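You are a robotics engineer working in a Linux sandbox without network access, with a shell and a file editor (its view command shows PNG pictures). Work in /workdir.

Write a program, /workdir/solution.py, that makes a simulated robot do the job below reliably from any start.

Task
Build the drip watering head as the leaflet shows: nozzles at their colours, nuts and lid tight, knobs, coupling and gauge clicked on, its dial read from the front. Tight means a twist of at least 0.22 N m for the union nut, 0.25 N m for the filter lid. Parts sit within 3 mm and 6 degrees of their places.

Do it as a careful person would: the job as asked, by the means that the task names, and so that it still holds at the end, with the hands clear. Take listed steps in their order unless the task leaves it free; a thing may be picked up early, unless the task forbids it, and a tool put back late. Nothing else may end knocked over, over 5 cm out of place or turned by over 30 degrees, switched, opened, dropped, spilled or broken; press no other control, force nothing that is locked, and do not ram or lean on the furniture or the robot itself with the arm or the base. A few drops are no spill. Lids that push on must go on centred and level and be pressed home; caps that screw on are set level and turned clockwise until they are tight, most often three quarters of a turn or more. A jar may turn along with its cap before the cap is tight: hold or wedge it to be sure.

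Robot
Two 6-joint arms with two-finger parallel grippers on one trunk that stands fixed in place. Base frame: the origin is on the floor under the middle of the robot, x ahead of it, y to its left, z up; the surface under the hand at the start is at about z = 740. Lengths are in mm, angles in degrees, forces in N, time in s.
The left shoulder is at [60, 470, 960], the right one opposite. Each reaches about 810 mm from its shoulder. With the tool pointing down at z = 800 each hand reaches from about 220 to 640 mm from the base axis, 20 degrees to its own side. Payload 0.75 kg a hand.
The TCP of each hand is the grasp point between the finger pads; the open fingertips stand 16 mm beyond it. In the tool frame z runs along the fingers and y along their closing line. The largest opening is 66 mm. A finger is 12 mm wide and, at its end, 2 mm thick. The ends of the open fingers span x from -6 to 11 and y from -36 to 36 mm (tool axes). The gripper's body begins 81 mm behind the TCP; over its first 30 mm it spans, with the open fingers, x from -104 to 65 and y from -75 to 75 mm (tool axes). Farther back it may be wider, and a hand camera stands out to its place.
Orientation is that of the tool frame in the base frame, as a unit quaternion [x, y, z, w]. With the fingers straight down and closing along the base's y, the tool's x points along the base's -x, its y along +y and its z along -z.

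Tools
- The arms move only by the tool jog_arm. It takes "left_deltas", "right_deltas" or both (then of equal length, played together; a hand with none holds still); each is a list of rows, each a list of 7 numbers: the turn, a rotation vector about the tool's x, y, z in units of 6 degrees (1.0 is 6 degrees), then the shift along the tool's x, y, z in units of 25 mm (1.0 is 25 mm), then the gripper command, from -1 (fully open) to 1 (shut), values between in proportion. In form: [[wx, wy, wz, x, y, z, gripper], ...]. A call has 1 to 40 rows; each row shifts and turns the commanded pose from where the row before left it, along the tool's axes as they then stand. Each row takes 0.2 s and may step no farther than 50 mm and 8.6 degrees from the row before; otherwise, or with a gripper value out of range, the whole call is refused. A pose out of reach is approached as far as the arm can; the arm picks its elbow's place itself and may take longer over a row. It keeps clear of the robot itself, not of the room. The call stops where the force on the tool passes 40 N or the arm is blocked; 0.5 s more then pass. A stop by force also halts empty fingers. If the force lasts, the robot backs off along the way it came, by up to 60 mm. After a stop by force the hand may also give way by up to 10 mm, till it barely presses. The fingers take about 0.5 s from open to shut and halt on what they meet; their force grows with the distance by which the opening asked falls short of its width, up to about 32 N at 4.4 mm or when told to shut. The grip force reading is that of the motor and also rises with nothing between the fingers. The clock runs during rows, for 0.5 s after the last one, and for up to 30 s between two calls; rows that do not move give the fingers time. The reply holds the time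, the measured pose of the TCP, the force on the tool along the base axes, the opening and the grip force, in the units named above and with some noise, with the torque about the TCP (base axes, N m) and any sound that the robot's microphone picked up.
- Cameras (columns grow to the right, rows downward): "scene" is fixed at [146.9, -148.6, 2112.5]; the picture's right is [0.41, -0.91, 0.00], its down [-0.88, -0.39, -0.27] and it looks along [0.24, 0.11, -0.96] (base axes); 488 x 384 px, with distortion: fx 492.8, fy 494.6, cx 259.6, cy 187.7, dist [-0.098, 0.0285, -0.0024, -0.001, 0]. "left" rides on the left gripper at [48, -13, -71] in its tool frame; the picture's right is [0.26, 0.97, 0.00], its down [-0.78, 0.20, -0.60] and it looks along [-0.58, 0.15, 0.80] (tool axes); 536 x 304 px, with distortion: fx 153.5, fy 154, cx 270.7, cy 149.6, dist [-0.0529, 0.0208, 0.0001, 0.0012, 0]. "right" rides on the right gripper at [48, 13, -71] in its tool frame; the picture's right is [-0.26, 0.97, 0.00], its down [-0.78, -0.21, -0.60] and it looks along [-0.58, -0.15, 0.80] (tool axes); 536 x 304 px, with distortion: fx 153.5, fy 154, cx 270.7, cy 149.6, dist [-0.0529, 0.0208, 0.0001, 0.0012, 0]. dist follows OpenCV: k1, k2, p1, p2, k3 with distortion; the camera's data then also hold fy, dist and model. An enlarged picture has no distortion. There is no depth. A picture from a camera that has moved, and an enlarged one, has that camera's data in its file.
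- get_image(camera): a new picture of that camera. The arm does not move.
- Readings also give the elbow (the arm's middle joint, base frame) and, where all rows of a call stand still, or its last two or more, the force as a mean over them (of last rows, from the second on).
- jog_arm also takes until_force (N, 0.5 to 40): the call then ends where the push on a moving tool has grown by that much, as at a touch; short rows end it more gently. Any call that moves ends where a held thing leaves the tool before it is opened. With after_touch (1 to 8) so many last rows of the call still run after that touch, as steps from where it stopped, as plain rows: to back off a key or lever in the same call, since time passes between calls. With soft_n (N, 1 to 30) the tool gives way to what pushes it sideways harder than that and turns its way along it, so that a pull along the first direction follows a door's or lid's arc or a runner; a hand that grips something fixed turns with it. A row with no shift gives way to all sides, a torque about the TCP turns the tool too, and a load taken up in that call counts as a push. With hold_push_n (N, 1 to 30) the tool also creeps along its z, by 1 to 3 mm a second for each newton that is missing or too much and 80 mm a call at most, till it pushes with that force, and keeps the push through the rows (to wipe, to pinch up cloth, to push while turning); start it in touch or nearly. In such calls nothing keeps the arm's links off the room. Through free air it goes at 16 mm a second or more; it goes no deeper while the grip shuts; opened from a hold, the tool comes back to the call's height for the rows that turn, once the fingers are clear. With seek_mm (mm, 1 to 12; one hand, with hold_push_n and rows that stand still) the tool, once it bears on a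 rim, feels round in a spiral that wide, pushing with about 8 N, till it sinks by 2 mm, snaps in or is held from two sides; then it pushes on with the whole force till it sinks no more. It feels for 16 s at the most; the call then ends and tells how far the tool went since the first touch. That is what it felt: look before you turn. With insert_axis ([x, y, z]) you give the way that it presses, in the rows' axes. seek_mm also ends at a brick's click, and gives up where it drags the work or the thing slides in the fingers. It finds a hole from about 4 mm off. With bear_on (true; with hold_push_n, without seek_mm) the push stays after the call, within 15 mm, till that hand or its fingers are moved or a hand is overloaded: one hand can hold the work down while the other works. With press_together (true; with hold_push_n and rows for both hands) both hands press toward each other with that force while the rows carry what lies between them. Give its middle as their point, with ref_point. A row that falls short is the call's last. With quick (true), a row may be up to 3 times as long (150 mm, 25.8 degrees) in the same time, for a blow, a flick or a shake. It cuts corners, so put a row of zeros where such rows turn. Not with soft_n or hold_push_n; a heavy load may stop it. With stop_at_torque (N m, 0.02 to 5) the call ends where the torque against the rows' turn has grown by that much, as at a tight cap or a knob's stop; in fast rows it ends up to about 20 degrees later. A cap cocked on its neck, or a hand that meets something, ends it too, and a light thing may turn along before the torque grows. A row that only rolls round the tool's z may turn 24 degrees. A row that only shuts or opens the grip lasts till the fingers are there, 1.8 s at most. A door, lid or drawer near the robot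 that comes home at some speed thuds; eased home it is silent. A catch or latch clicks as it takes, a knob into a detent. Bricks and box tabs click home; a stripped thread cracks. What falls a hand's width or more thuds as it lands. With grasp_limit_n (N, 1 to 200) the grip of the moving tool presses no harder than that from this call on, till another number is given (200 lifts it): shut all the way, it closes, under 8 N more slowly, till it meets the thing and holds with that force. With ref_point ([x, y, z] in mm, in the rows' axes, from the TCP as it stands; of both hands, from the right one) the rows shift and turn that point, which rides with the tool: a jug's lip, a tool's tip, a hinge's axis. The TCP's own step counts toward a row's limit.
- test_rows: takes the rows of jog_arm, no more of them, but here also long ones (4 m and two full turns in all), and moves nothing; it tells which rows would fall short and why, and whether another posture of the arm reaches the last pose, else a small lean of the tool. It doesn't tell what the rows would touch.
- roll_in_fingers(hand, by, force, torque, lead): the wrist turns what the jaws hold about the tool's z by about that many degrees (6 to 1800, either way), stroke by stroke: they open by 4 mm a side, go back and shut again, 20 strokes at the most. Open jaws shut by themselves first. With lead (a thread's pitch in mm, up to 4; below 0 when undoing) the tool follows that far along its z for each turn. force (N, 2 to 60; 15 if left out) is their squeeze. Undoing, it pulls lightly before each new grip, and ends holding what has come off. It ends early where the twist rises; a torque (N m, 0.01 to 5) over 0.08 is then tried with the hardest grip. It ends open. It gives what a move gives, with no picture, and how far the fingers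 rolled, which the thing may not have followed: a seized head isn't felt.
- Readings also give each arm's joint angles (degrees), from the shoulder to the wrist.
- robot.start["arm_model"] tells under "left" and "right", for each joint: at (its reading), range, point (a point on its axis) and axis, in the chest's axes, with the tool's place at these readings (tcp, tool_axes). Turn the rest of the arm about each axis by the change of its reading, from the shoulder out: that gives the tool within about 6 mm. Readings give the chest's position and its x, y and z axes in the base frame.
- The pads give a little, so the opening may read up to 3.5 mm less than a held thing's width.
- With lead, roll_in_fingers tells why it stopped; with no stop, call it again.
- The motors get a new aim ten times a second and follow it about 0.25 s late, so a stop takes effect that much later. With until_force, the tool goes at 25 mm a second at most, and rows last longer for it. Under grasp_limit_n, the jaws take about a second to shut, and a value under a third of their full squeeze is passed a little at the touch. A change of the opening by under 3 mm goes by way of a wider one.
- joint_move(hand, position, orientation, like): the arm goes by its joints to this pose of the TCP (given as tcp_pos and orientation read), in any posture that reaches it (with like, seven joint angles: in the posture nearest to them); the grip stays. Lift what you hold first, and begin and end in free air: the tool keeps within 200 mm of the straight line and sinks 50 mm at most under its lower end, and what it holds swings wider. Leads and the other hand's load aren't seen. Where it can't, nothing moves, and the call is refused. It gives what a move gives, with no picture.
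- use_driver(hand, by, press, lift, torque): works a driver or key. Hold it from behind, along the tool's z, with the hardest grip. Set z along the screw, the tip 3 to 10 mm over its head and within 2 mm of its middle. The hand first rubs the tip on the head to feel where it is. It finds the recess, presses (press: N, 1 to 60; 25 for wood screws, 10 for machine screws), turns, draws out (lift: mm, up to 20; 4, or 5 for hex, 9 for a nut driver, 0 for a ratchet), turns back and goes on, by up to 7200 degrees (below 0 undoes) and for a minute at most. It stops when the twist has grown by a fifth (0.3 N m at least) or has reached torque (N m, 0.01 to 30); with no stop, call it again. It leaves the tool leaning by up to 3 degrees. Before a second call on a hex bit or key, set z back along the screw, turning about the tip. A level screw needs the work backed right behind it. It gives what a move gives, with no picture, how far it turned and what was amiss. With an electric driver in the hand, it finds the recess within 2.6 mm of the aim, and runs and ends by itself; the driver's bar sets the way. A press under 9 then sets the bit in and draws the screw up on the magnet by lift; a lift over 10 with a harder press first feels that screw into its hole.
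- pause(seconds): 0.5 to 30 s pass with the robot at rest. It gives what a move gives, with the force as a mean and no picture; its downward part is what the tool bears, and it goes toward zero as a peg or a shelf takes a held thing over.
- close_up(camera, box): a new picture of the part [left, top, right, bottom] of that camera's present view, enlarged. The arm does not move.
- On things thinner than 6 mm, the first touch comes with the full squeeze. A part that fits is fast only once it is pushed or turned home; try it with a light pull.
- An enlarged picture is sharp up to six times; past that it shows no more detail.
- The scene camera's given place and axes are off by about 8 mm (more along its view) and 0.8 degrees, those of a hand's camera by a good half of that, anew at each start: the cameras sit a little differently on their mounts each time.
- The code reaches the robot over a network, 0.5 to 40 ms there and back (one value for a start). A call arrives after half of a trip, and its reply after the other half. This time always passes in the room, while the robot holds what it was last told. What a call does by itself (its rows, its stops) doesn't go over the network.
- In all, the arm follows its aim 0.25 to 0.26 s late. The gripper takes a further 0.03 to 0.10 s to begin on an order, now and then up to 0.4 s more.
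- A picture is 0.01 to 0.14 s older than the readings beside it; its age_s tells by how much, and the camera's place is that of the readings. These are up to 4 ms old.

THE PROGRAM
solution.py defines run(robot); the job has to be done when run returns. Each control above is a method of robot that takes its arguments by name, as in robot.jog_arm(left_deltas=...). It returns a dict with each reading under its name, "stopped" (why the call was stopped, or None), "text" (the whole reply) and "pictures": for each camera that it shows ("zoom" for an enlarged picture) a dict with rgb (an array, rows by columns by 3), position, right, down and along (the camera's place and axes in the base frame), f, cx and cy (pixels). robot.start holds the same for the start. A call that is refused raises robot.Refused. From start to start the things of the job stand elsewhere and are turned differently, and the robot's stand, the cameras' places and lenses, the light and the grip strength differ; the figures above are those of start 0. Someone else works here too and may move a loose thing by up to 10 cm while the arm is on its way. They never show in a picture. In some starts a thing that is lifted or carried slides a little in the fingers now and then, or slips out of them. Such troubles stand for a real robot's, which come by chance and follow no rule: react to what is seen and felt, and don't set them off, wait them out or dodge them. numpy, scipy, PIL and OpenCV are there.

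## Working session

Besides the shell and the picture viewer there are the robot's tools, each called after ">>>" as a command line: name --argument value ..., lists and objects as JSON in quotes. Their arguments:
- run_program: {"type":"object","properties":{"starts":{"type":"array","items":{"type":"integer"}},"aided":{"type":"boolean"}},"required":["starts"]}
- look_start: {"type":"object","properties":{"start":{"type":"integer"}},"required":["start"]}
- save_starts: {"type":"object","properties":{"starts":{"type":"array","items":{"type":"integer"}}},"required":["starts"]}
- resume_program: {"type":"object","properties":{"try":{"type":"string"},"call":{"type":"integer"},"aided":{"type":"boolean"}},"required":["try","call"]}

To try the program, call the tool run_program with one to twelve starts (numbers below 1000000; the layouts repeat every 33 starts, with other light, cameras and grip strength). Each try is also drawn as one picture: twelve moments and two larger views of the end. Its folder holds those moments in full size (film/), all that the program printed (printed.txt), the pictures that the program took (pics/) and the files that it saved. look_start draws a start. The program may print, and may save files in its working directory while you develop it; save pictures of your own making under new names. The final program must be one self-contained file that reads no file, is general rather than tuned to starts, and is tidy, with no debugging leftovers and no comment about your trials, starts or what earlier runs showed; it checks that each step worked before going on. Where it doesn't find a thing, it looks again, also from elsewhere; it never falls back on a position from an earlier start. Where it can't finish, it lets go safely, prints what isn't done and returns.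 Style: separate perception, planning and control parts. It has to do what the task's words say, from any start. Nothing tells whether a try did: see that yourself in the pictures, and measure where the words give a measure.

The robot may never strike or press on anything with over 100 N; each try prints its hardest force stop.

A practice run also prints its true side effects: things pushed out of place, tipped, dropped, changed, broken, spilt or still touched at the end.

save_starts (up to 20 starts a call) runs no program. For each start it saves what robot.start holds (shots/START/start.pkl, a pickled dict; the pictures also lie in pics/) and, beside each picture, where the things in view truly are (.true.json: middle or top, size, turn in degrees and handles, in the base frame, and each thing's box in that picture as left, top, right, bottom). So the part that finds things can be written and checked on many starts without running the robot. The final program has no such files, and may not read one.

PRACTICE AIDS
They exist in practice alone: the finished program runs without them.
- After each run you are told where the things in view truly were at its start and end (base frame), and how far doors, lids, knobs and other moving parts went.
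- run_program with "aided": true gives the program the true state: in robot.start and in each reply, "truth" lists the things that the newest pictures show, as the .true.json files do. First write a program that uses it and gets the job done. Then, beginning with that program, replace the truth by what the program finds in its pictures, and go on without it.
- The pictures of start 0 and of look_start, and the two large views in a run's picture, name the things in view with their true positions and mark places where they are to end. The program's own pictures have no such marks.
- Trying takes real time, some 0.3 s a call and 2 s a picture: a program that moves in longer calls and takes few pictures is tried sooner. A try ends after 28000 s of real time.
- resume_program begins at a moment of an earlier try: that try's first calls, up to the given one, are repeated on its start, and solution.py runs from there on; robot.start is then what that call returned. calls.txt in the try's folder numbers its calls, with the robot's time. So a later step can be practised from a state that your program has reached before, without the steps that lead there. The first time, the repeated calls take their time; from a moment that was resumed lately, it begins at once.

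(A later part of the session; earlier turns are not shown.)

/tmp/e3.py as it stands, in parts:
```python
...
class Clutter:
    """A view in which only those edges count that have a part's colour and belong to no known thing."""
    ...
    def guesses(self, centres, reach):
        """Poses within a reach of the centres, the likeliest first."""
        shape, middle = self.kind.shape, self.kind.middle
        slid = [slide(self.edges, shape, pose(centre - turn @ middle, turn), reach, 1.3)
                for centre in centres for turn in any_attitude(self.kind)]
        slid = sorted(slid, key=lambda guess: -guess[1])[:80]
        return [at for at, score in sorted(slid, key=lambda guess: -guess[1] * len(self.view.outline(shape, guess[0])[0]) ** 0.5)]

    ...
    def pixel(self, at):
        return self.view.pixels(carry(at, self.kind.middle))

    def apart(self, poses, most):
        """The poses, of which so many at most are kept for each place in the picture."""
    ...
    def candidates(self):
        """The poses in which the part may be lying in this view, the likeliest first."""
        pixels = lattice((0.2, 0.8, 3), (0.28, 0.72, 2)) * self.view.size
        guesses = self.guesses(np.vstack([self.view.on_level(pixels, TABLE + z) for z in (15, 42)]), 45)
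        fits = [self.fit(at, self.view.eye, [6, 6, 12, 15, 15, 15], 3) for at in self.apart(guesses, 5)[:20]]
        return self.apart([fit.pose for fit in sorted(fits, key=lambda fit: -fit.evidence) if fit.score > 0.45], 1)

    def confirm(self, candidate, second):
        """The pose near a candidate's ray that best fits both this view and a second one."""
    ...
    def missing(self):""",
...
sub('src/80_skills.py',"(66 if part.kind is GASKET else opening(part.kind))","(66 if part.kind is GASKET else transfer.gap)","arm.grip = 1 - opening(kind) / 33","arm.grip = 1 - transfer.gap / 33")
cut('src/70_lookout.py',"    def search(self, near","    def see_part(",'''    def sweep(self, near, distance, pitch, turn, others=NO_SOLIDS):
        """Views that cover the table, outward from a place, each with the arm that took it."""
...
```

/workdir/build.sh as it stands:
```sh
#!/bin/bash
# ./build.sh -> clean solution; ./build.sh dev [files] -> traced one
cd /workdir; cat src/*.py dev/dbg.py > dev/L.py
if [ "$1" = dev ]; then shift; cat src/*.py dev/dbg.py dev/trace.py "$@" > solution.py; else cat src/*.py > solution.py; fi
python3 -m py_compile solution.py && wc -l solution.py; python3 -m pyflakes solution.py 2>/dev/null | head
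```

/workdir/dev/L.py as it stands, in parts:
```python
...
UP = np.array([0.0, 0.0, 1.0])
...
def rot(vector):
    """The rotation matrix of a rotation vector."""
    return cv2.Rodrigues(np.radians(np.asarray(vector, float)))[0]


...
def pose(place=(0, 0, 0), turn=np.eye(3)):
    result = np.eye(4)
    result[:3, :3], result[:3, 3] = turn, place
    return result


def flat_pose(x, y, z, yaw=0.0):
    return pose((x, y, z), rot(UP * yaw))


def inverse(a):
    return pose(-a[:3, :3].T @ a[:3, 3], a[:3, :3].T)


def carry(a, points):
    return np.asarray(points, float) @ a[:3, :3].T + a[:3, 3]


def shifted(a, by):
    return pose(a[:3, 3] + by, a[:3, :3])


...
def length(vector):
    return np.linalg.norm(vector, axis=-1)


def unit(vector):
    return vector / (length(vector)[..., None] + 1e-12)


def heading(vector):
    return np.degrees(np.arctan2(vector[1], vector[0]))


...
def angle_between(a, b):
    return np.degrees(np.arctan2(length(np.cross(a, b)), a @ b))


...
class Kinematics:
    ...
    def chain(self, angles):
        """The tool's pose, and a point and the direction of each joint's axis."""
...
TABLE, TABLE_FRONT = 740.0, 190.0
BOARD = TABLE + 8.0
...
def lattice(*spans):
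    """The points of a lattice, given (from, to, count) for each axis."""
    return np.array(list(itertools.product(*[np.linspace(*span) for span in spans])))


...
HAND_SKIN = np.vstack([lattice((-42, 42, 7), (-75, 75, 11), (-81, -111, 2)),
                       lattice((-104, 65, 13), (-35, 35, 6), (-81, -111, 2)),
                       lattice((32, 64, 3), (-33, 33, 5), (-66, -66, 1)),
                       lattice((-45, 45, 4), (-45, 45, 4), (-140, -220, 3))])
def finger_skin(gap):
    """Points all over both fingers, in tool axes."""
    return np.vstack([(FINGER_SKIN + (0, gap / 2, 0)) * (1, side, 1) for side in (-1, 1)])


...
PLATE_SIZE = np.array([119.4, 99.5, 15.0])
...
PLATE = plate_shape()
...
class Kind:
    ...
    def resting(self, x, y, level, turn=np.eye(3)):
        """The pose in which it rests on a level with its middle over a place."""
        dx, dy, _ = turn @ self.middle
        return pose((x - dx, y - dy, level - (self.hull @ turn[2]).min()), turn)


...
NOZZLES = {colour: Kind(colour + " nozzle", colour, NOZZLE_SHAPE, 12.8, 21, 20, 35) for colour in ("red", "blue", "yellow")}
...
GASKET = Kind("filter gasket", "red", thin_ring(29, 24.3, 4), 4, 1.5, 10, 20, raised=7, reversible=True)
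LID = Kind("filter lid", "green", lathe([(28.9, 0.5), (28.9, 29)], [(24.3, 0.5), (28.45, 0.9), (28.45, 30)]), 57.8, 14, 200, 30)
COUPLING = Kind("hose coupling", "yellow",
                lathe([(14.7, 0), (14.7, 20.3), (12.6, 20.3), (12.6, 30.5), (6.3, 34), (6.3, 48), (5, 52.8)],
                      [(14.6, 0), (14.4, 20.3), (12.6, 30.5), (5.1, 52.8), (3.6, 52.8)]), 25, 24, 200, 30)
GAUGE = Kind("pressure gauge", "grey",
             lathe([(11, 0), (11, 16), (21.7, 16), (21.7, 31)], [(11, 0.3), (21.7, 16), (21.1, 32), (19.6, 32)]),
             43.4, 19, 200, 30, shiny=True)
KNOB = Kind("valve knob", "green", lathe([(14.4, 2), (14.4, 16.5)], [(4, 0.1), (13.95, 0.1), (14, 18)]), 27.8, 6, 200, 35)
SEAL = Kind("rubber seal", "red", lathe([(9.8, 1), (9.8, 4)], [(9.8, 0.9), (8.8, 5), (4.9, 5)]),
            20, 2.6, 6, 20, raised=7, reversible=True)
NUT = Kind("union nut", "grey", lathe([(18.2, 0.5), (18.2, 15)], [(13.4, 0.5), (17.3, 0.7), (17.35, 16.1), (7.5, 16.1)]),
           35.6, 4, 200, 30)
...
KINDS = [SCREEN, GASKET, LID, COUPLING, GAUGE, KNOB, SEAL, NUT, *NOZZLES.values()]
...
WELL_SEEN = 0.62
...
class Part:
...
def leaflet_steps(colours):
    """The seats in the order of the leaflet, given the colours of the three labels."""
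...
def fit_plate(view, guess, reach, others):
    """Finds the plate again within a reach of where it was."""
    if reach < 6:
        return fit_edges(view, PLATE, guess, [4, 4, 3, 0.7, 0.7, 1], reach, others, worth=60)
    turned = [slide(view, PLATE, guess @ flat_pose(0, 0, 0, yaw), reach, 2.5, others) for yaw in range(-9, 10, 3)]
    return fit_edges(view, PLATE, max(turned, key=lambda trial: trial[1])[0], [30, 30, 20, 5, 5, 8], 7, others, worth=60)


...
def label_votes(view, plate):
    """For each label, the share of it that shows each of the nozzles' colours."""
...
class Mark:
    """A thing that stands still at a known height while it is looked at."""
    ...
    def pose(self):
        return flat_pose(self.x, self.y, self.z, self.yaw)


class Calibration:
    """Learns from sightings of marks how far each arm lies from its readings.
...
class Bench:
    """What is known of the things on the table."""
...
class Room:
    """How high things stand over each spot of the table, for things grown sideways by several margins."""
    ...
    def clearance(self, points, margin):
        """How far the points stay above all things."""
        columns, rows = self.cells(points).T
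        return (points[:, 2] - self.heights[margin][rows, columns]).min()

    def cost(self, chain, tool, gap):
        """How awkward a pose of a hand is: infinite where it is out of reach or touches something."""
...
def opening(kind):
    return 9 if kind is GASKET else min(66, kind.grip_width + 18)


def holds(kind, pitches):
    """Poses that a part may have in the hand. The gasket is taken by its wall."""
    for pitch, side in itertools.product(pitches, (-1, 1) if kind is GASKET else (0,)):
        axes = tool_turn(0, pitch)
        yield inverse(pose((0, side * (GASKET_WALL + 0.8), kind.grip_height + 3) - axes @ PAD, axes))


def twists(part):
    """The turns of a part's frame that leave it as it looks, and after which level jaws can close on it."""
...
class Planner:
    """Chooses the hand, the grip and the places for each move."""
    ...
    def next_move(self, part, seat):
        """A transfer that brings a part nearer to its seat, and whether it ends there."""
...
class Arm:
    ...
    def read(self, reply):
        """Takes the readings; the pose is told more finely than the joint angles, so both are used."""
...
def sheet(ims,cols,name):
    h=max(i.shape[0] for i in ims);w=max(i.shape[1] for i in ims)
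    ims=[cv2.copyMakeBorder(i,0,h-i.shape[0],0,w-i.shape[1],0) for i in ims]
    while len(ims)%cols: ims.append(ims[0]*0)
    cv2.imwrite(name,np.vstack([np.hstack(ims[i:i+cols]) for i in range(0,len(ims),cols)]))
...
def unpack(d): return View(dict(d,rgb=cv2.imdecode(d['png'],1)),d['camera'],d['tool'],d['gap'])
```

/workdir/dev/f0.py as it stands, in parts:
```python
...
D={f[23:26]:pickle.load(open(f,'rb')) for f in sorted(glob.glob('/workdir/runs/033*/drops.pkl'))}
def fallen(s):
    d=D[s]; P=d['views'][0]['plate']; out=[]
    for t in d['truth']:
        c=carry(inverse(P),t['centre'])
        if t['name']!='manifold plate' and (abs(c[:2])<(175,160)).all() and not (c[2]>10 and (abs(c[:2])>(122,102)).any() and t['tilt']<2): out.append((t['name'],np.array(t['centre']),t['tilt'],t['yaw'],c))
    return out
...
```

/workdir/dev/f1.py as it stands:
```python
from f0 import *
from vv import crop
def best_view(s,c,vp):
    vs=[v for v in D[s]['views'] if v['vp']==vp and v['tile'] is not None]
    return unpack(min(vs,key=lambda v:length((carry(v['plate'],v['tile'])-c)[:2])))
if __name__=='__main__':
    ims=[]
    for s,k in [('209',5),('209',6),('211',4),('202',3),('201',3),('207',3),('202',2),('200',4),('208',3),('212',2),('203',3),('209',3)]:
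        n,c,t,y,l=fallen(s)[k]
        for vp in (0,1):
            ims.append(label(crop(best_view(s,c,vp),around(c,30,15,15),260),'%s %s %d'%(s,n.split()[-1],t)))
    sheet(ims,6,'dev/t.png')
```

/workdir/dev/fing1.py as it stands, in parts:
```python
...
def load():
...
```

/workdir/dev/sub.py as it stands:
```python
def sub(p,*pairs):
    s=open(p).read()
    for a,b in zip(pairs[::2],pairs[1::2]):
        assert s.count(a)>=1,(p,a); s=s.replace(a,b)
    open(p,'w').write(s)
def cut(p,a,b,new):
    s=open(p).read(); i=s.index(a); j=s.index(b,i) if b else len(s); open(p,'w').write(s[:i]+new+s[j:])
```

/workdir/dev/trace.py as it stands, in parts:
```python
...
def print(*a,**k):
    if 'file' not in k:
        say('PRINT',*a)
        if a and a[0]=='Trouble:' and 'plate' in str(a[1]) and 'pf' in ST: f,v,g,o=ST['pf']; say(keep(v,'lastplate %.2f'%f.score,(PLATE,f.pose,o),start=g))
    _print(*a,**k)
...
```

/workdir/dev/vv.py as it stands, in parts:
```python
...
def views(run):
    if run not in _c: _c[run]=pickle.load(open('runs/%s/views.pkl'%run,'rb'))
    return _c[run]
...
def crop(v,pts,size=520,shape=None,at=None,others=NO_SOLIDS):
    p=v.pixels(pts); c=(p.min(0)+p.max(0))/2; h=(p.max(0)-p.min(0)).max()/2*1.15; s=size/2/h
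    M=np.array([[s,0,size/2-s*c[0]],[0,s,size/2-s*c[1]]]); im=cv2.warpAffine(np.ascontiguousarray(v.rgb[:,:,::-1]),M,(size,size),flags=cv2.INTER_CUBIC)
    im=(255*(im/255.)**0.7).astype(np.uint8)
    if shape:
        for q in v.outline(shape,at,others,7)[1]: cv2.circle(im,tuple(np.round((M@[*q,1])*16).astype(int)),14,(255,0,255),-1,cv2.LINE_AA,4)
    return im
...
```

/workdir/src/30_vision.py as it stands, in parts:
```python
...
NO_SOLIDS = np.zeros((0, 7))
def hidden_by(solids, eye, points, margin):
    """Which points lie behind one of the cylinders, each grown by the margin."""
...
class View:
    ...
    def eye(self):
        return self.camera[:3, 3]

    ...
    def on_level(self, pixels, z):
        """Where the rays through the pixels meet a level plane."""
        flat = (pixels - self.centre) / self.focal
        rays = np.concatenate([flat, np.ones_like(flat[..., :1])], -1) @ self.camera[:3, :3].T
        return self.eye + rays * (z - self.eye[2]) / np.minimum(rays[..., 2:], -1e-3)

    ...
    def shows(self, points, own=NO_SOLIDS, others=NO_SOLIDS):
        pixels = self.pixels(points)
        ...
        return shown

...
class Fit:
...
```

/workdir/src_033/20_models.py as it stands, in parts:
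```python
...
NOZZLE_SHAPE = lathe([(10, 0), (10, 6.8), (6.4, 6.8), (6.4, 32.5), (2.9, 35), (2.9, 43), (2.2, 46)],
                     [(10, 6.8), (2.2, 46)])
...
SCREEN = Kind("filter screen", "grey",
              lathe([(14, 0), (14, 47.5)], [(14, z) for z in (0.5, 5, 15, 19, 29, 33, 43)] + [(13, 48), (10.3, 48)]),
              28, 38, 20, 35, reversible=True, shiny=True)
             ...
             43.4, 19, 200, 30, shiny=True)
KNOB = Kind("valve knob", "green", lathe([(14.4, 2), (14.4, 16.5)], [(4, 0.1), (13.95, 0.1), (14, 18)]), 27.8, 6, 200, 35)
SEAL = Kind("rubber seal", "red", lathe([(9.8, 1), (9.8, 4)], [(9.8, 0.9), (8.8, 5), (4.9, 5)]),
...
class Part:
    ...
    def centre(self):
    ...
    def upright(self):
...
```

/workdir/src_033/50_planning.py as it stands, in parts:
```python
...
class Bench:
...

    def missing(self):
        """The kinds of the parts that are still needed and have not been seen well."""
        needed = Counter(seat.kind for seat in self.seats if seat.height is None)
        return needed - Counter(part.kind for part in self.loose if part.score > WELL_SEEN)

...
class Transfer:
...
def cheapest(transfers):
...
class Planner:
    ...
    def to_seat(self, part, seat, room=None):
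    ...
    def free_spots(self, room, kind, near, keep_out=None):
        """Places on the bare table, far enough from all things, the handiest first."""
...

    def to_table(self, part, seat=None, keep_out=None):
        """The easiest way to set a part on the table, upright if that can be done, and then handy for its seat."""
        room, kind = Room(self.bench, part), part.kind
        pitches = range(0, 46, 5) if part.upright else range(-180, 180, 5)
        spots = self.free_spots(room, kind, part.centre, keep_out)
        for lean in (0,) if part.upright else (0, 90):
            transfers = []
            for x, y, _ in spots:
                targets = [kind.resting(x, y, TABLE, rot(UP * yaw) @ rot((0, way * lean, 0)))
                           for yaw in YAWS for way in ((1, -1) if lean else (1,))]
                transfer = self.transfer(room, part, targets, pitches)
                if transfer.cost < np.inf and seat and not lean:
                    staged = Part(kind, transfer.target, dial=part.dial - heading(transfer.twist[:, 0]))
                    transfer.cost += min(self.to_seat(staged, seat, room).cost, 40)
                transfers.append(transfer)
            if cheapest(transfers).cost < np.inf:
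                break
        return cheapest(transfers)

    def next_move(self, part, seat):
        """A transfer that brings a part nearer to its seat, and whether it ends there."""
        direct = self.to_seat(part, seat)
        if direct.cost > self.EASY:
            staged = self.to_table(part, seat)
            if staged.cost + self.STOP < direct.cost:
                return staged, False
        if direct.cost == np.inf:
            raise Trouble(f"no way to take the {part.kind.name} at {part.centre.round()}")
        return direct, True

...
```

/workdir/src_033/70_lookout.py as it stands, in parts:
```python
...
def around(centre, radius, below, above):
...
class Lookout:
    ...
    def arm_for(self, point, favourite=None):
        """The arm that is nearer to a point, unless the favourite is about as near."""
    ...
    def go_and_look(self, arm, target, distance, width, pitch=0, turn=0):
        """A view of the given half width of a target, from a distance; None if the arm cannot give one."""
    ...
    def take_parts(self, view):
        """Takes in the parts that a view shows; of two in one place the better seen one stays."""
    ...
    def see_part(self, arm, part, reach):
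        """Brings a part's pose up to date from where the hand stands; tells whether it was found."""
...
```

```bash
cd /workdir && python3 - <<'EOF'
s=open('/tmp/e3.py').read()
i=s.index("cut('src/70_lookout.py'")
s=s[:i]+'''cut('src/70_lookout.py',"    def search(self, near","    def see_part(",\'\'\'    def sweep(self, near, distance, width, margin, pitch, turn, others=NO_SOLIDS):
        """Views that cover the table, outward from a place, and overlap by a margin. One side is finished first."""
        cells, arm = lattice((220, 730, 18), (-570, 570, 39), (BOARD + 10, BOARD + 10, 1)), None
        other_side = (cells[:, 1] * np.sign(near[1]) < -60) & (abs(near[1]) > 150)
        cells = cells[np.argsort(length((cells - near)[:, :2]) + 400 * other_side)]
        while len(cells):
            target = cells[(abs(cells - cells[0])[:, :2] < (0.52 * width, 0.88 * width)).all(1)].mean(0) / 2 + cells[0] / 2
            arm, covered = self.arm_for(target, arm), length(cells - cells[0]) < 40
            view = self.go_and_look(arm, target, distance, width, pitch, turn - 0.5 * heading(target - arm.chain.shoulder))
            if view is not None:
                covered |= np.all([view.shows(cells, others=others)]
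                                  + [view.shows(cells + offset) for offset in around(0, margin, 10, 30)], axis=0)
                yield view
            cells = cells[~covered]

    def search(self, near, views, kind=None):
        """Looks over the table till all the parts needed, or those of one kind, are known."""
        def wanting():
            return kind in self.bench.missing() if kind else self.bench.missing()

        for part in self.bench.loose:
            part.score = min(part.score, 0.7)
        for pitch, turn in ((5, 0), (20, 35)):
            for view in itertools.islice(self.sweep(near, 360, 250, 42, pitch, turn), views if wanting() else 0):
                self.take_parts(view)
                if not wanting():
                    return

    def clutter(self, view, kind):
        """Sets a view right by what it shows of the plate, and tells its edges from those of the known things."""
        plate = self.bench.plate.pose
        fit = fit_plate(view, plate, 4, self.bench.solids())
        if fit.score > 0.65 and fit.points > 80:
            view.camera, view.tool = (plate @ inverse(fit.pose) @ at for at in (view.camera, view.tool))
        return Clutter(view, kind, self.bench)

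    def search_fallen(self, near, views, kind):
        """Looks for a part in any attitude, also on the plate, and makes sure of it from a second side."""
        solids, margin = PLATE.solids(self.bench.plate.pose), max(kind.radius, kind.height / 2)
        for view in itertools.islice(self.sweep(near, 230, 125, margin, 5, 0, solids), views):
            first = self.clutter(view, kind)
            for candidate, turn in itertools.product(first.candidates()[:2], (70, -70)):
                target = view.on_level(first.pixel(candidate), TABLE + 25)
                second = self.go_and_look(self.arm_for(target), target, 190, 100, 15, turn)
                fit = first.confirm(candidate, self.clutter(second, kind)) if second else Fit(candidate)
                if fit.score > WELL_SEEN:
                    self.bench.loose.append(Part(kind, fit.pose, fit.score))
                    return

\'\'\')
sub('src/37_fallen.py',"""        return self.apart([fit.pose for fit in sorted(fits, key=lambda fit: -fit.evidence) if fit.score > 0.45], 1)
""","""        whole = [fit for fit in fits if fit.score > 0.45 and self.view.shows(carry(fit.pose, self.kind.hull)).all()]
        return self.apart([fit.pose for fit in sorted(whole, key=lambda fit: -fit.evidence)], 1)
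""")
sub('src/90_job.py',"self.lookout.search(self.bench.plate.pose[:3, 3] - (0, 200, 0), 30)","self.lookout.search(np.array([self.bench.plate.x, -200, TABLE]), 30)",
"""        if not any(part.kind is kind and part.score > WELL_SEEN for part in self.bench.loose):
            self.lookout.search(self.bench.last_seen.get(kind, self.bench.plate.pose[:3, 3]), 30, kind)
""","""        for search, views in ((self.lookout.search_fallen, 20), (self.lookout.search, 30), (self.lookout.search_fallen, 80)):
            if kind in self.bench.missing():
                search(self.bench.last_seen.get(kind, self.bench.plate.pose[:3, 3]), views, kind)
""")
'''
open('/tmp/e3.py','w').write(s)
EOF
python3 /tmp/e3.py && ./build.sh dev && cat > dev/f5.py <<'EOF'
from f1 import *
KN={k.name:k for k in KINDS}
def tile(s,c,vp):
    vs=[v for v in D[s]['views'] if v['vp']==vp and v['tile'] is not None]
    if not vs: return None,None
    d=min(vs,key=lambda v:length((carry(v['plate'],v['tile'])-c)[:2])); v=unpack(d)
    f=fit_plate(v,d['plate'],2.5,NO_SOLIDS); P=f.pose if f.score>.55 and f.points>60 else d['plate']
    P0=D[s]['views'][0]['plate']; T=P0@inverse(P); v.camera=T@v.camera; v.tool=T@v.tool
    return v,P0
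def bench_of(s):
    P=D[s]['views'][0]['plate']; votes=sum(label_votes(unpack(v),v['plate']) for v in D[s]['views'] if v['tile'] is None)
    o=max(itertools.permutations(range(3)),key=lambda o:votes[range(3),o].sum())
    return Bench(plate=Mark(*P[:2,3],TABLE,heading(P[:,0])),seats=leaflet_steps([list(NOZZLES)[k] for k in o]))
if __name__=='__main__':
  OUT={}
  for s in sys.argv[1].split(','):
    bench=bench_of(s); F=fallen(s)
    for j,(n,c,t,y,l) in enumerate(F):
        kind=KN[n]
        if length(l[:2]-(0,65.7))<20: continue
        vs=[tile(s,c,vp) for vp in range(4)]; vs=[(v,P) for v,P in vs if v is not None and v.shows(around(c,kind.radius,5,5)).all()]
        if len(vs)<2: continue
        a=vs[0]; b=max(vs[1:],key=lambda v:-abs(35-angle_between(v[0].eye-c,a[0].eye-c)))
        A,B=Clutter(a[0],kind,bench),Clutter(b[0],kind,bench); res=[]
        def lat(at): d=carry(at,kind.middle)-c; ray=unit(c-a[0].eye); return length(d-ray*(d@ray))
        for f in A.candidates()[:4]:
            g=A.confirm(f,B); m=carry(g.pose,kind.middle); e=length(m-c); other=min(length(m-q[1]) for q in F)<20
            res.append('%s%.2f'%('*' if e<12 else 'o' if other else '',g.score)+(' e%.0f t%d'%(e,angle_between(g.pose[:3,2],UP)) if e<12 else ''))
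            if e<12 and g.score>.5: OUT.setdefault((s,j),(n,g.pose,g.score,c))
        print(s,n.split()[-1],'t%d'%t,' | '.join(res),flush=True)
  pickle.dump(OUT,open('dev/f3%s.pkl'%sys.argv[2],'wb'))
EOF
export OMP_NUM_THREADS=1 OPENBLAS_NUM_THREADS=1; (python3 dev/f5.py 200,201,202,203,205 a > /tmp/a.txt 2>&1 & python3 dev/f5.py 207,208,209,211,212 b > /tmp/b.txt 2>&1; wait); paste -d'\t' /tmp/a.txt /tmp/b.txt; cat dev/p1.py | head -20
```

```text
2551 solution.py
200 seal t0 *0.76 e3 t2	207 seal t0 *0.74 e8 t1
200 gasket t39 *0.87 e8 t38	207 screen t90 *0.77 e4 t90 | *0.78 e4 t90
200 knob t0 *0.92 e4 t2 | *0.90 e4 t2	208 seal t0 0.68 | 0.41 | *0.85 e9 t2 | 0.50
200 nut t114 *0.72 e3 t113 | 0.42 | 0.42 | 0.38	208 nut t139 *0.89 e9 t141 | 0.47 | 0.43
200 knob t85 *0.58 e5 t102 | *0.42 e11 t54	209 seal t0 
201 nozzle t98 o0.00 | *0.71 e3 t92 | o0.00	209 nozzle t98 *0.69 e7 t104 | *0.73 e6 t103
201 seal t0 *0.78 e5 t3 | 0.00 | 0.00	209 screen t101 *0.78 e4 t79 | o0.58 | 0.42
201 nut t180 *0.86 e5 t178 | 0.41 | 0.00 | 0.47	209 nut t90 *0.83 e3 t90 | 0.00 | 0.46 | 0.39
202 nozzle t98 *0.00 e6 t102 | o0.00	209 nut t0 o0.54 | *0.99 e3 t0 | 0.39
202 seal t0 *0.86 e4 t2	209 knob t180 *0.81 e5 t2
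202 knob t85 *0.70 e5 t94 | *0.60 e7 t85 | o0.57	211 seal t116 *0.74 e2 t64
203 seal t0 *0.93 e5 t168	211 nut t180 *0.93 e5 t179 | 0.62 | 0.60 | 0.43
203 nozzle t53 *0.67 e5 t55 | *0.66 e5 t54	211 knob t0 *0.79 e3 t2
203 gasket t26 *0.72 e6 t25	212 seal t180 *0.56 e8 t90
203 nut t90 0.00 | 0.39 | 0.40 | 0.60	212 screen t90 *0.77 e3 t90 | 0.00
203 nut t0 0.00 | 0.00 | 0.00 | 0.49	212 nut t121 0.58 | 0.65 | 0.49 | 0.44
203 knob t0 *0.68 e5 t2 | *0.67 e5 t6	212 knob t85 o0.65
205 gasket t121 *0.59 e2 t59	212 knob t0 *0.78 e7 t4
205 nut t90 0.00 | 0.39 | 0.46	
"""offline planning test on the 33 layouts"""
import sys,glob,json; sys.path.insert(0,'dev')
from L import *
def layout(s):
    seen={}
    for f in glob.glob('shots/%d/pics/*.true.json'%s):
        d=json.load(open(f)); d=d if isinstance(d,list) else d.get('things',d)
        for t in d: seen[(t['name'],*t['centre'])]=t
    b=Bench(); K={k.name:k for k in KINDS}; rng=np.random.default_rng(s)
    for t in seen.values():
        x,y,z=t['centre']
        if 'plate' in t['name']: b.plate=Mark(x,y,740,t['yaw']); continue
        k=K[t['name']]
        if t['tilt']>45: b.loose.append(Part(k,k.resting(x,y,t['foot_top_z'][0],rot(UP*{8:0,16:60}[s])@rot((0,90,0)))))
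        else: b.loose.append(Part(k,flat_pose(x,y,t['foot_top_z'][0])))
        if k is LID:
            b.loose.append(Part(COUPLING,flat_pose(x,y-95,748))); b.loose.append(Part(GAUGE,flat_pose(x+88,y-45,748,rng.uniform(0,360))))
    b.outline_boards(); st=pickle.load(open('shots/%d/start.pkl'%s,'rb'))
    return b,Planner(b,Calibration(st).arms)
def desc(t): 
```

```bash
cd /workdir && cat > /tmp/e4.py <<'EOF'
exec(open('dev/sub.py').read())
cut('src/37_fallen.py',"    def confirm(self",None,'''    def fit_both(self, at, second):
        """Fits the part in this view and a second one, each telling how far along the other's ray it lies."""
        for one, other, capture in ((second, self, 4), (self, second, 2.5), (second, self, 1.2)):
            there = one.fit(at, other.view.eye, [1.5, 1.5, 10, 8, 8, 8], capture)
            at = there.pose
        here, kind = self.fit(at, second.view.eye, [0.6, 0.6, 0.6, 1, 1, 1], 0.8), self.kind
        inner = carry(at, kind.middle + (kind.hull - kind.middle) * (1 if kind is GASKET else 0.7))
        buried = hidden_by(self.solids, at[:3, 3] + 2000 * UP, inner, -2) | (inner[:, 2] < TABLE - 5)
        return Fit(at, np.sqrt(here.score * there.score) * (buried.mean() < 0.15), here.points + there.points)

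    def confirm(self, candidate, second):
        """The pose near a candidate's ray that best fits both views. Some parts look much the same either way up."""
        middle, turn = self.kind.middle, candidate[:3, :3]
        centres = [self.view.on_level(self.pixel(candidate), TABLE + z) for z in range(5, 80, 14)]
        starts = second.guesses(centres, 7)[:8] + [pose(centre - turn @ middle, turn) for centre in centres]
        best = max((self.fit_both(at, second) for at in starts), key=lambda fit: fit.evidence)
        ways = [self.fit_both(best.pose @ flip, second) for flip in (np.eye(4), pose(2 * middle, rot((180, 0, 0))))]
        best = max(ways, key=lambda fit: fit.points * (fit.score - 0.5))
        if self.kind.reversible and best.pose[2, 2] < 0:
            best.pose = best.pose @ pose(2 * middle, rot((180, 0, 0)))
        return best
''')
sub('src/70_lookout.py',"""                if fit.score > WELL_SEEN:
                    self.bench.loose.append(Part(kind, fit.pose, fit.score))
                    return
""","""                if fit.score > (0.68 if kind.colour == "grey" else 0.56):      # the plate is grey too
                    self.bench.loose.append(Part(kind, fit.pose))
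                    return
""")
EOF
python3 /tmp/e4.py && ./build.sh dev && cat > dev/f6.py <<'EOF'
from f5 import *
O=pickle.load(open('dev/f3%s.pkl'%sys.argv[1],'rb')); st=pickle.load(open('shots/0/start.pkl','rb'))
for (s,j),(n,at,sc,c) in O.items():
    b=bench_of(s); k=KN[n]; seat=next(x for x in b.seats if x.kind is k)
    for x in b.seats:
        if x is seat: break
        x.height=x.home; x.done=True
    p=Part(k,at); b.loose=[p]; pl=Planner(b,Calibration(st).arms); out=[]; t0=time.time()
    for _ in range(4):
        try: t,last=pl.next_move(p,seat)
        except Trouble: out.append('NO WAY'); break
        out.append('%.0f/g%d%s'%(t.cost,t.gap,' seat' if last else ' t%d'%angle_between(t.target[:3,2],UP)))
        if last: break
        p.pose=t.target
    print(s,n.split()[-1],carry(inverse(b.plate.pose),c).round().astype(int),'t%d'%angle_between(at[:3,2],UP),*out,'%.0fs'%(time.time()-t0),flush=True)
EOF
export OMP_NUM_THREADS=1 OPENBLAS_NUM_THREADS=1; ( (python3 dev/f5.py 200,201,202,203,205 a | grep knob; python3 dev/f6.py a) > /tmp/a.txt 2>&1 & (python3 dev/f5.py 207,208,209,211,212 b | grep knob; python3 dev/f6.py b) > /tmp/b.txt 2>&1; wait); cat /tmp/a.txt /tmp/b.txt
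```

```text
2556 solution.py
200 knob t0 *0.92 e4 t2 | *0.77 e3 t178
200 knob t85 *0.62 e8 t81 | *0.63 e6 t78
202 knob t85 *0.69 e5 t94 | *0.62 e8 t85 | o0.58
203 knob t0 *0.65 e5 t2 | *0.65 e5 t3
200 seal [56 34 18] t1 NO WAY 0s
200 gasket [-92  -2  36] t38 12/g9 seat 0s
200 knob [-115  -50   26] t2 0/g45 seat 0s
200 nut [ 31 -20  35] t113 NO WAY 0s
200 knob [ 29 -48  30] t81 NO WAY 0s
201 nozzle [-90 129   8] t92 2/g30 t90 0/g30 t90 0/g30 t90 0/g30 t90 5s
201 seal [-27 -35  18] t3 NO WAY 0s
201 nut [48 28 24] t178 NO WAY 3s
202 seal [-25 -32  18] t2 NO WAY 0s
202 knob [-66  33  30] t94 NO WAY 0s
203 seal [-25 -51  18] t11 NO WAY 0s
203 nozzle [-55  46  37] t55 NO WAY 0s
203 gasket [75 64 30] t25 9/g9 seat 0s
203 knob [-105   16   26] t2 5/g45 seat 0s
205 gasket [51 35 46] t59 4/g9 t90 0/g9 t90 0/g9 t90 0/g9 t90 23s
209 knob t180 *0.77 e5 t177
211 knob t0 *0.67 e6 t177
212 knob t85 *0.61 e6 t97
212 knob t0 *0.87 e5 t4
207 seal [-101  -18   18] t1 NO WAY 0s
207 screen [46 37 30] t89 NO WAY 1s
208 seal [-21  22  18] t3 NO WAY 0s
208 nut [132  65  17] t141 6/g53 t90 0/g53 t90 0/g53 t90 0/g53 t90 12s
209 nozzle [ 20 -69  24] t105 NO WAY 0s
209 screen [143  13  26] t79 8/g46 t0 0/g46 seat 3s
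209 nut [-96 118  18] t90 2/g53 t90 0/g53 t90 0/g53 t90 0/g53 t90 5s
209 nut [-57 146   8] t0 4/g53 seat 0s
209 knob [-52 -79  26] t177 22/g34 t90 0/g45 t90 0/g45 t90 0/g45 t90 10s
211 seal [40 56 38] t65 NO WAY 0s
211 nut [38 32 24] t178 NO WAY 2s
211 knob [105 -27  26] t177 14/g45 t90 0/g45 t90 0/g45 t90 0/g45 t90 5s
212 seal [-82  37  18] t89 NO WAY 0s
212 screen [59 32 30] t89 NO WAY 1s
212 knob [-107 -132   14] t97 0/g45 t90 0/g45 t90 0/g45 t90 0/g45 t90 7s
212 knob [ 38 -70  26] t4 1/g45 seat 0s
```

```bash
cd /workdir && cat > /tmp/e5.py <<'EOF'
exec(open('dev/sub.py').read())
cut('src/37_fallen.py',"        ways = [self.fit_both",None,'''        flipped = best.pose @ pose(2 * middle, rot((180, 0, 0)))
        ways = [[one.fit(at, one.view.eye, [0.01] * 6, 0.8) for one in (self, second)] for at in (best.pose, flipped)]
        kept, turned = (sum(fit.points * (fit.score - 0.5) for fit in way) for way in ways)
        if flipped[2, 2] > 0 if self.kind.reversible else turned > kept:
            best.pose = flipped
        return best
''')
sub('src/50_planning.py',"""            for x, y, _ in spots:
                targets = [kind.resting(x, y, TABLE, rot(UP * yaw) @ rot((0, way * lean, 0)))
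                           for yaw in YAWS for way in ((1, -1) if lean == 90 else (1,))]
                transfer = self.transfer(room, part, targets, pitches)
""","""            turns = [rot(UP * yaw) @ rot((0, way * lean, 0)) for yaw in YAWS for way in ((1, -1) if lean == 90 else (1,))]
            for x, y, _ in spots:
                targets = [kind.resting(x, y, TABLE, turn) for turn in turns if lean != 90 or turn[0, 2] < -0.8]
                transfer = self.transfer(room, part, targets, pitches)
""","""upright if that can be done, and then handy for its seat.\"\"\"""","""upright and handy for its seat if that can be done.

        Else it is laid down with its top toward the robot, from where the next grip can raise it.
        \"\"\"""",
"""    def missing(self):""","""    def grounded(self, part):
        \"\"\"The part's pose, raised or lowered to the table or the plate if it is seen that near to them.\"\"\"
        hull = part.hull
        on_plate = (abs(carry(inverse(self.plate.pose), hull)[:, :2]) < PLATE_SIZE[:2] - 2).all(1)
        above = (hull[:, 2] - TABLE - PLATE_SIZE[2] * on_plate).min()
        return shifted(part.pose, -above * UP) if above < 4 else part.pose

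    def missing(self):""")
sub('src/70_lookout.py',"self.bench.loose.append(Part(kind, fit.pose))","self.bench.loose.append(Part(kind, self.bench.grounded(Part(kind, fit.pose))))")
sub('dev/f6.py',"p=Part(k,at);","p=Part(k,b.grounded(Part(k,at)));")
EOF
python3 /tmp/e5.py && ./build.sh dev; export OMP_NUM_THREADS=1 OPENBLAS_NUM_THREADS=1; ( (python3 dev/f5.py 200,201,202,203,205 a | grep "knob t0\|t180"; python3 dev/f6.py a) > /tmp/a.txt 2>&1 & (python3 dev/f5.py 207,208,209,211,212 b | grep "knob t0\|t180"; python3 dev/f6.py b) > /tmp/b.txt 2>&1; wait); cat /tmp/a.txt /tmp/b.txt
```

```text
2567 solution.py
200 knob t0 *0.92 e4 t2 | *0.86 e4 t2
201 nut t180 *0.86 e5 t178 | 0.41 | 0.00 | 0.47
203 knob t0 *0.68 e5 t2 | *0.67 e5 t6
200 seal [56 34 18] t2 NO WAY 0s
200 gasket [-92  -2  36] t38 12/g9 seat 0s
200 knob [-115  -50   26] t2 0/g45 seat 0s
200 nut [ 31 -20  35] t113 NO WAY 0s
200 knob [ 29 -48  30] t77 NO WAY 0s
201 nozzle [-90 129   8] t92 2/g30 t90 0/g30 t90 0/g30 t90 0/g30 t90 4s
201 seal [-27 -35  18] t3 NO WAY 0s
201 nut [48 28 24] t178 NO WAY 3s
202 seal [-25 -32  18] t2 NO WAY 0s
202 knob [-66  33  30] t85 NO WAY 0s
203 seal [-25 -51  18] t9 NO WAY 0s
203 nozzle [-55  46  37] t55 NO WAY 0s
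203 gasket [75 64 30] t25 9/g9 seat 0s
203 knob [-105   16   26] t2 2/g45 seat 0s
205 gasket [51 35 46] t59 4/g9 t90 0/g9 t90 0/g9 t90 0/g9 t90 17s
209 knob t180 *0.81 e5 t2
211 nut t180 *0.93 e5 t179 | 0.62 | 0.43 | 0.43
211 knob t0 *0.79 e3 t2
212 seal t180 *0.56 e8 t89
212 knob t0 *0.78 e7 t4
207 seal [-101  -18   18] t1 NO WAY 0s
207 screen [46 37 30] t89 NO WAY 1s
208 seal [-21  22  18] t2 NO WAY 0s
208 nut [132  65  17] t141 6/g53 t90 0/g53 t90 0/g53 t90 0/g53 t90 10s
209 nozzle [ 20 -69  24] t104 NO WAY 0s
209 screen [143  13  26] t79 9/g46 t0 0/g46 seat 3s
209 nut [-96 118  18] t90 2/g53 t90 0/g53 t90 0/g53 t90 0/g53 t90 3s
209 nut [-57 146   8] t0 4/g53 seat 0s
209 knob [-52 -79  26] t2 0/g45 seat 0s
211 seal [40 56 38] t64 NO WAY 0s
211 nut [38 32 24] t179 NO WAY 2s
211 knob [105 -27  26] t2 5/g45 seat 0s
212 seal [-82  37  18] t89 NO WAY 0s
212 screen [59 32 30] t89 NO WAY 1s
212 knob [ 38 -70  26] t4 1/g45 seat 0s
```

```bash
cd /workdir && cat > dev/f7.py <<'EOF'
from f5 import *
st=pickle.load(open('shots/0/start.pkl','rb')); b=bench_of('201'); pl=Planner(b,Calibration(st).arms); room=Room(b); print(b.plate)
ch=pl.chains['left']
for k in (NOZZLES['red'],NUT,KNOB,COUPLING,GAUGE,LID,GASKET,SEAL):
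    p=Part(k,k.resting(480,330,TABLE,rot(UP*160)@rot((0,90,0)))); out=[]
    for pitch in (-55,-50,-45,-40,-35,35,40,45,50,55):
        hold=next(holds(k,[pitch])); gap=opening(k)
        take=min(room.cost(ch,p.pose@t@inverse(hold),gap) for t in twists(p))
        put=min(room.cost(ch,k.resting(480,330,TABLE,rot(UP*y))@inverse(hold),gap-8) for y in YAWS)
        out.append('%d:%.0f/%.0f'%(pitch,take,put))
    print(k.name,*out)
EOF
python3 dev/f7.py
```

```text
Mark(x=np.float64(316.36323205911015), y=np.float64(39.59687885536785), z=740.0, yaw=np.float64(-97.25963872311198))
red nozzle -55:inf/inf -50:inf/inf -45:inf/5 -40:inf/4 -35:inf/3 35:inf/4 40:inf/5 45:inf/6 50:inf/7 55:inf/8
union nut -55:inf/inf -50:inf/inf -45:inf/inf -40:inf/5 -35:inf/3 35:inf/4 40:inf/5 45:inf/6 50:inf/8 55:inf/inf
valve knob -55:inf/inf -50:inf/inf -45:inf/inf -40:inf/5 -35:inf/3 35:inf/4 40:inf/5 45:inf/6 50:inf/8 55:inf/10
hose coupling -55:inf/inf -50:inf/8 -45:inf/5 -40:inf/4 -35:inf/3 35:inf/4 40:inf/5 45:inf/6 50:inf/7 55:inf/8
pressure gauge -55:inf/inf -50:inf/inf -45:inf/6 -40:inf/4 -35:inf/3 35:inf/4 40:inf/5 45:inf/6 50:inf/7 55:inf/8
filter lid -55:inf/inf -50:inf/inf -45:inf/6 -40:inf/4 -35:inf/3 35:inf/4 40:inf/5 45:inf/6 50:inf/7 55:inf/9
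filter gasket -55:inf/inf -50:inf/inf -45:inf/inf -40:inf/inf -35:inf/inf 35:inf/inf 40:inf/inf 45:inf/inf 50:inf/inf 55:4/inf
rubber seal -55:inf/inf -50:inf/inf -45:inf/inf -40:inf/inf -35:inf/inf 35:inf/inf 40:inf/inf 45:inf/inf 50:inf/inf 55:inf/inf
```

```bash
cd /workdir && cat > dev/f7.py <<'EOF'
from f5 import *
O={**pickle.load(open('dev/f3a.pkl','rb')),**pickle.load(open('dev/f3b.pkl','rb'))}; st=pickle.load(open('shots/0/start.pkl','rb'))
for (s,j),(n,at,sc,c) in O.items():
    b=bench_of(s); k=KN[n]; seat=next(x for x in b.seats if x.kind is k)
    l=carry(inverse(b.plate.pose),c)
    if k in (GASKET,) or (abs(l[:2])>(104,100)).any(): continue
    for x in b.seats:
        if x is seat: break
        x.height=x.home; x.done=True
    if k is SEAL and at[2,2]>.9: at=flat_pose(*at[:3,3])
    p=Part(k,b.grounded(Part(k,at))); room=Room(b); pl=Planner(b,Calibration(st).arms); res=[]
    for play,up in ((7,0),(4,0),(7,4)):
        ok=[0,0,0]
        for hold in holds(k,range(-180,180,5)):
            for t in twists(p):
                tool=shifted(p.pose@t@inverse(hold),up*UP)
                if tool[2,2]>-.55: continue
                if room.clearance(carry(tool,finger_skin(k.grip_width+play)),2)<0: continue
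                ok[0]+=1
                if room.clearance(carry(tool,HAND_SKIN),7)<4: continue
                ok[1]+=1; ok[2]+=min(room.cost(ch,tool,k.grip_width+play) for ch in pl.chains.values())<np.inf
        res.append(ok)
    print(s,n.split()[-1],l.round().astype(int),'t%d'%angle_between(at[:3,2],UP),[[int(x) for x in r] for r in res])
EOF
python3 dev/f7.py
```

```text
200 seal [56 34 18] t0 [[0, 0, 0], [0, 0, 0], [0, 0, 0]]
200 nut [ 31 -20  35] t113 [[0, 0, 0], [0, 0, 0], [0, 0, 0]]
200 knob [ 29 -48  30] t77 [[0, 0, 0], [0, 0, 0], [0, 0, 0]]
201 seal [-27 -35  18] t0 [[0, 0, 0], [0, 0, 0], [0, 0, 0]]
201 nut [48 28 24] t178 [[0, 0, 0], [0, 0, 0], [0, 0, 0]]
202 seal [-25 -32  18] t0 [[2, 0, 0], [3, 0, 0], [5, 0, 0]]
202 knob [-66  33  30] t85 [[0, 0, 0], [0, 0, 0], [0, 0, 0]]
203 seal [-25 -51  18] t0 [[7, 7, 4], [8, 8, 4], [8, 8, 4]]
203 nozzle [-55  46  37] t55 [[0, 0, 0], [0, 0, 0], [0, 0, 0]]
207 seal [-101  -18   18] t0 [[0, 0, 0], [0, 0, 0], [0, 0, 0]]
207 screen [46 37 30] t89 [[0, 0, 0], [0, 0, 0], [0, 0, 0]]
208 seal [-21  22  18] t0 [[0, 0, 0], [0, 0, 0], [0, 0, 0]]
209 nozzle [ 20 -69  24] t104 [[0, 0, 0], [0, 0, 0], [0, 0, 0]]
209 knob [-52 -79  26] t2 [[85, 69, 69], [82, 67, 67], [101, 82, 82]]
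211 seal [40 56 38] t64 [[0, 0, 0], [0, 0, 0], [0, 0, 0]]
211 nut [38 32 24] t179 [[0, 0, 0], [0, 0, 0], [0, 0, 0]]
212 seal [-82  37  18] t89 [[0, 0, 0], [0, 0, 0], [0, 0, 0]]
212 screen [59 32 30] t89 [[0, 0, 0], [0, 0, 0], [0, 0, 0]]
212 knob [ 38 -70  26] t4 [[81, 61, 56], [78, 62, 55], [101, 78, 70]]
```

```bash
cd /workdir && cat > dev/f7.py <<'EOF'
from f5 import *
O={**pickle.load(open('dev/f3a.pkl','rb')),**pickle.load(open('dev/f3b.pkl','rb'))}; ims=[]
for (s,j),(n,at,sc,c) in O.items():
    if 'knob' not in n or abs(at[2,2])<.7: continue
    k=KNOB; b=bench_of(s); vs=[tile(s,c,vp) for vp in range(4)]; vs=[(v,P) for v,P in vs if v is not None and v.shows(around(c,k.radius,5,5)).all()]
    a=vs[0]; bb=max(vs[1:],key=lambda v:-abs(35-angle_between(v[0].eye-c,a[0].eye-c))); fl=at@pose(2*k.middle,rot((180,0,0))); out=[]
    for v,_ in (a,bb):
        C=Clutter(v,k,b); out+=['%.2f/%d'%(f.score,f.points) for f in (C.fit(x,v.eye,[.01]*6,.8) for x in (at,fl))]
        ims.append(crop(v,around(c,18,10,10),240,k.shape,fl if fl[2,2]<0 else at))
    print(s,fallen(s)[j][2],out)
sheet(ims,6,'dev/t.png')
EOF
python3 dev/f7.py
```

```text
200 0 ['0.89/36', '0.73/48', '0.89/55', '0.78/69']
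203 0 ['0.58/36', '0.53/47', '0.69/29', '0.58/36']
209 180 ['0.82/65', '0.64/78', '0.74/87', '0.69/105']
211 0 ['0.72/46', '0.69/58', '0.67/58', '0.55/74']
212 0 ['0.40/60', '0.32/75', '0.79/62', '0.65/77']
```

View /workdir/dev/t.png

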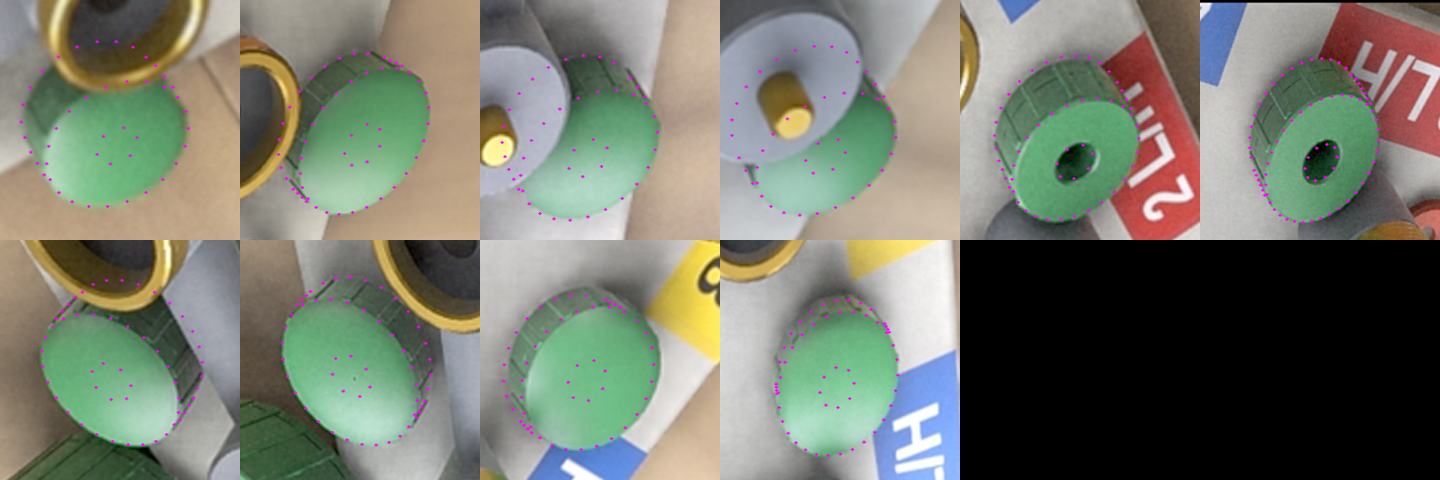

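```bash
cd /workdir && cat > /tmp/e6.py <<'EOF'
exec(open('dev/sub.py').read())
sub('src/20_models.py',"[(4, 0.1), (13.95, 0.1), (14, 18)]","[(4.4, 0.1), (13.95, 0.1), (14, 18)]")
cut('src/50_planning.py',"    def to_table(self","    def next_move(",'''    def raisable(self, room, part):
        """Whether a part that lies can be taken so that the same grip sets it upright."""
        return any(room.cost(chain, part.pose @ turn @ inverse(hold), opening(part.kind)) < self.EASY
                   for chain in self.chains.values() for hold in holds(part.kind, (-40, 45, 50)) for turn in twists(part))

    def to_table(self, part, seat=None, keep_out=None):
        """The easiest way to set a part on the table, as upright as can be, and then handy for its seat.

        A squat part that is let go at a slant falls upright by itself.
        """
        room, kind = Room(self.bench, part), part.kind
        pitches = range(0, 46, 5) if part.upright else range(-180, 180, 5)
        spots = self.free_spots(room, kind, part.centre, keep_out)
        for lean in (0, 30, 90) if kind.radius > 0.75 * kind.height else (0, 90):
            turns = [rot(UP * yaw) @ rot((0, way, 0)) for yaw in YAWS for way in {lean, -lean}]
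            transfers = []
            for x, y, _ in spots:
                targets = [kind.resting(x, y, TABLE, turn) for turn in turns]
                targets = [target for target in targets if lean < 90 or self.raisable(room, Part(kind, target))]
                transfer = self.transfer(room, part, targets, pitches) if targets else Transfer()
                if transfer.cost < np.inf and seat and not lean:
                    staged = Part(kind, transfer.target, dial=part.dial - heading(transfer.twist[:, 0]))
                    transfer.cost += min(self.to_seat(staged, seat, room).cost, 40)
                transfers.append(transfer)
            if cheapest(transfers).cost < np.inf or part.pose[2, 2] > 0.99:
                break
        return cheapest(transfers)

''')
sub('dev/f6.py',"p.pose=t.target","p.pose=t.target if not .8<t.target[2,2]<.9 else flat_pose(*t.target[:2,3],TABLE)")
EOF
python3 /tmp/e6.py && ./build.sh dev; export OMP_NUM_THREADS=1 OPENBLAS_NUM_THREADS=1; python3 dev/f7.py;  cat > dev/f8.py <<'EOF'
from f5 import *
st=pickle.load(open('shots/0/start.pkl','rb')); b=bench_of('201'); pl=Planner(b,Calibration(st).arms); rng=np.random.default_rng(int(sys.argv[1]))
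for k in [(NOZZLES['red'],NUT,KNOB,COUPLING),(GAUGE,LID,SEAL,SCREEN)][int(sys.argv[1])]:
  for tilt in (90,90,90,180):
    seat=next(x for x in b.seats if x.kind is k); x,y,yaw=rng.uniform(260,600),rng.choice([-1,1])*rng.uniform(230,400),rng.uniform(0,360)
    p=Part(k,k.resting(x,y,TABLE,rot(UP*yaw)@rot((0,tilt+8*(k.shape is NOZZLE_SHAPE),0)))); b.loose=[p]; out=[]; t0=time.time()
    for _ in range(5):
        try: t,last=pl.next_move(p,seat)
        except Trouble: out.append('NO WAY'); break
        out.append('%.0f%s'%(t.cost,' seat' if last else '/t%d'%round(angle_between(t.target[:3,2],UP))))
        if last: break
        p.pose=t.target if not .8<t.target[2,2]<.9 else flat_pose(*t.target[:2,3],TABLE)
        if k.shape is NOZZLE_SHAPE and abs(p.pose[2,2])<.1: p.pose=k.resting(*p.centre[:2],TABLE,rot(UP*heading(p.pose[:,2]))@rot((0,97,0)))
    print(k.name,int(x),int(y),int(yaw),tilt,*out,'%.0fs'%(time.time()-t0),flush=True)
EOF
(python3 dev/f8.py 0 > /tmp/a.txt 2>&1 & python3 dev/f8.py 1 > /tmp/b.txt 2>&1; wait); cat /tmp/a.txt /tmp/b.txt
```

```text
2573 solution.py
200 0 ['0.89/36', '0.69/49', '0.89/55', '0.77/71']
203 0 ['0.58/36', '0.52/48', '0.69/29', '0.57/37']
209 180 ['0.82/65', '0.69/80', '0.74/87', '0.73/107']
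211 0 ['0.72/46', '0.64/59', '0.67/58', '0.56/75']
212 0 ['0.40/60', '0.32/76', '0.79/62', '0.68/78']
red nozzle 476 236 5 90 0/t90 13/t0 0 seat 3s
red nozzle 536 -385 218 90 25/t0 3 seat 2s
red nozzle 508 388 293 90 0/t90 13/t0 0 seat 4s
red nozzle 260 375 12 180 11/t90 16/t0 0 seat 10s
union nut 508 376 194 90 18/t0 0 seat 2s
union nut 361 -301 10 90 14/t0 3 seat 2s
union nut 302 -340 221 90 0/t90 22/t0 3 seat 4s
union nut 390 399 353 180 11/t90 14/t0 0 seat 22s
valve knob 493 347 140 90 19/t0 0 seat 2s
valve knob 305 352 189 90 0/t90 19/t0 0 seat 4s
valve knob 365 -381 336 90 15/t0 4 seat 2s
valve knob 381 -327 115 180 11/t90 18/t0 4 seat 22s
hose coupling 462 296 320 90 11/t0 0 seat 1s
hose coupling 337 -335 30 90 16/t0 6 seat 2s
hose coupling 543 -270 315 90 0/t90 16/t0 6 seat 4s
hose coupling 279 287 54 180 10/t90 12/t0 0 seat 12s
pressure gauge 434 254 341 90 13/t0 2 seat 1s
pressure gauge 366 301 297 90 13/t0 2 seat 2s
pressure gauge 399 234 271 90 0/t90 12/t0 2 seat 3s
pressure gauge 442 286 283 180 11/t90 14/t0 2 seat 15s
filter lid 363 -252 145 90 13/t0 1 seat 2s
filter lid 329 -274 270 90 15/t0 1 seat 2s
filter lid 355 -396 346 90 11/t0 1 seat 2s
filter lid 506 -322 99 180 10/t90 19/t0 1 seat 22s
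rubber seal 314 -317 41 90 5/t30 3 seat 3s
rubber seal 471 362 220 90 5/t30 0 seat 3s
rubber seal 571 -319 165 90 4/t30 3 seat 3s
rubber seal 281 -339 306 180 NO WAY 3s
filter screen 461 372 183 90 10/t0 0 seat 3s
filter screen 433 -358 53 90 11/t0 1 seat 3s
filter screen 538 -363 68 90 12/t0 1 seat 3s
filter screen 532 262 29 180 12/t90 10/t0 0 seat 13s
```

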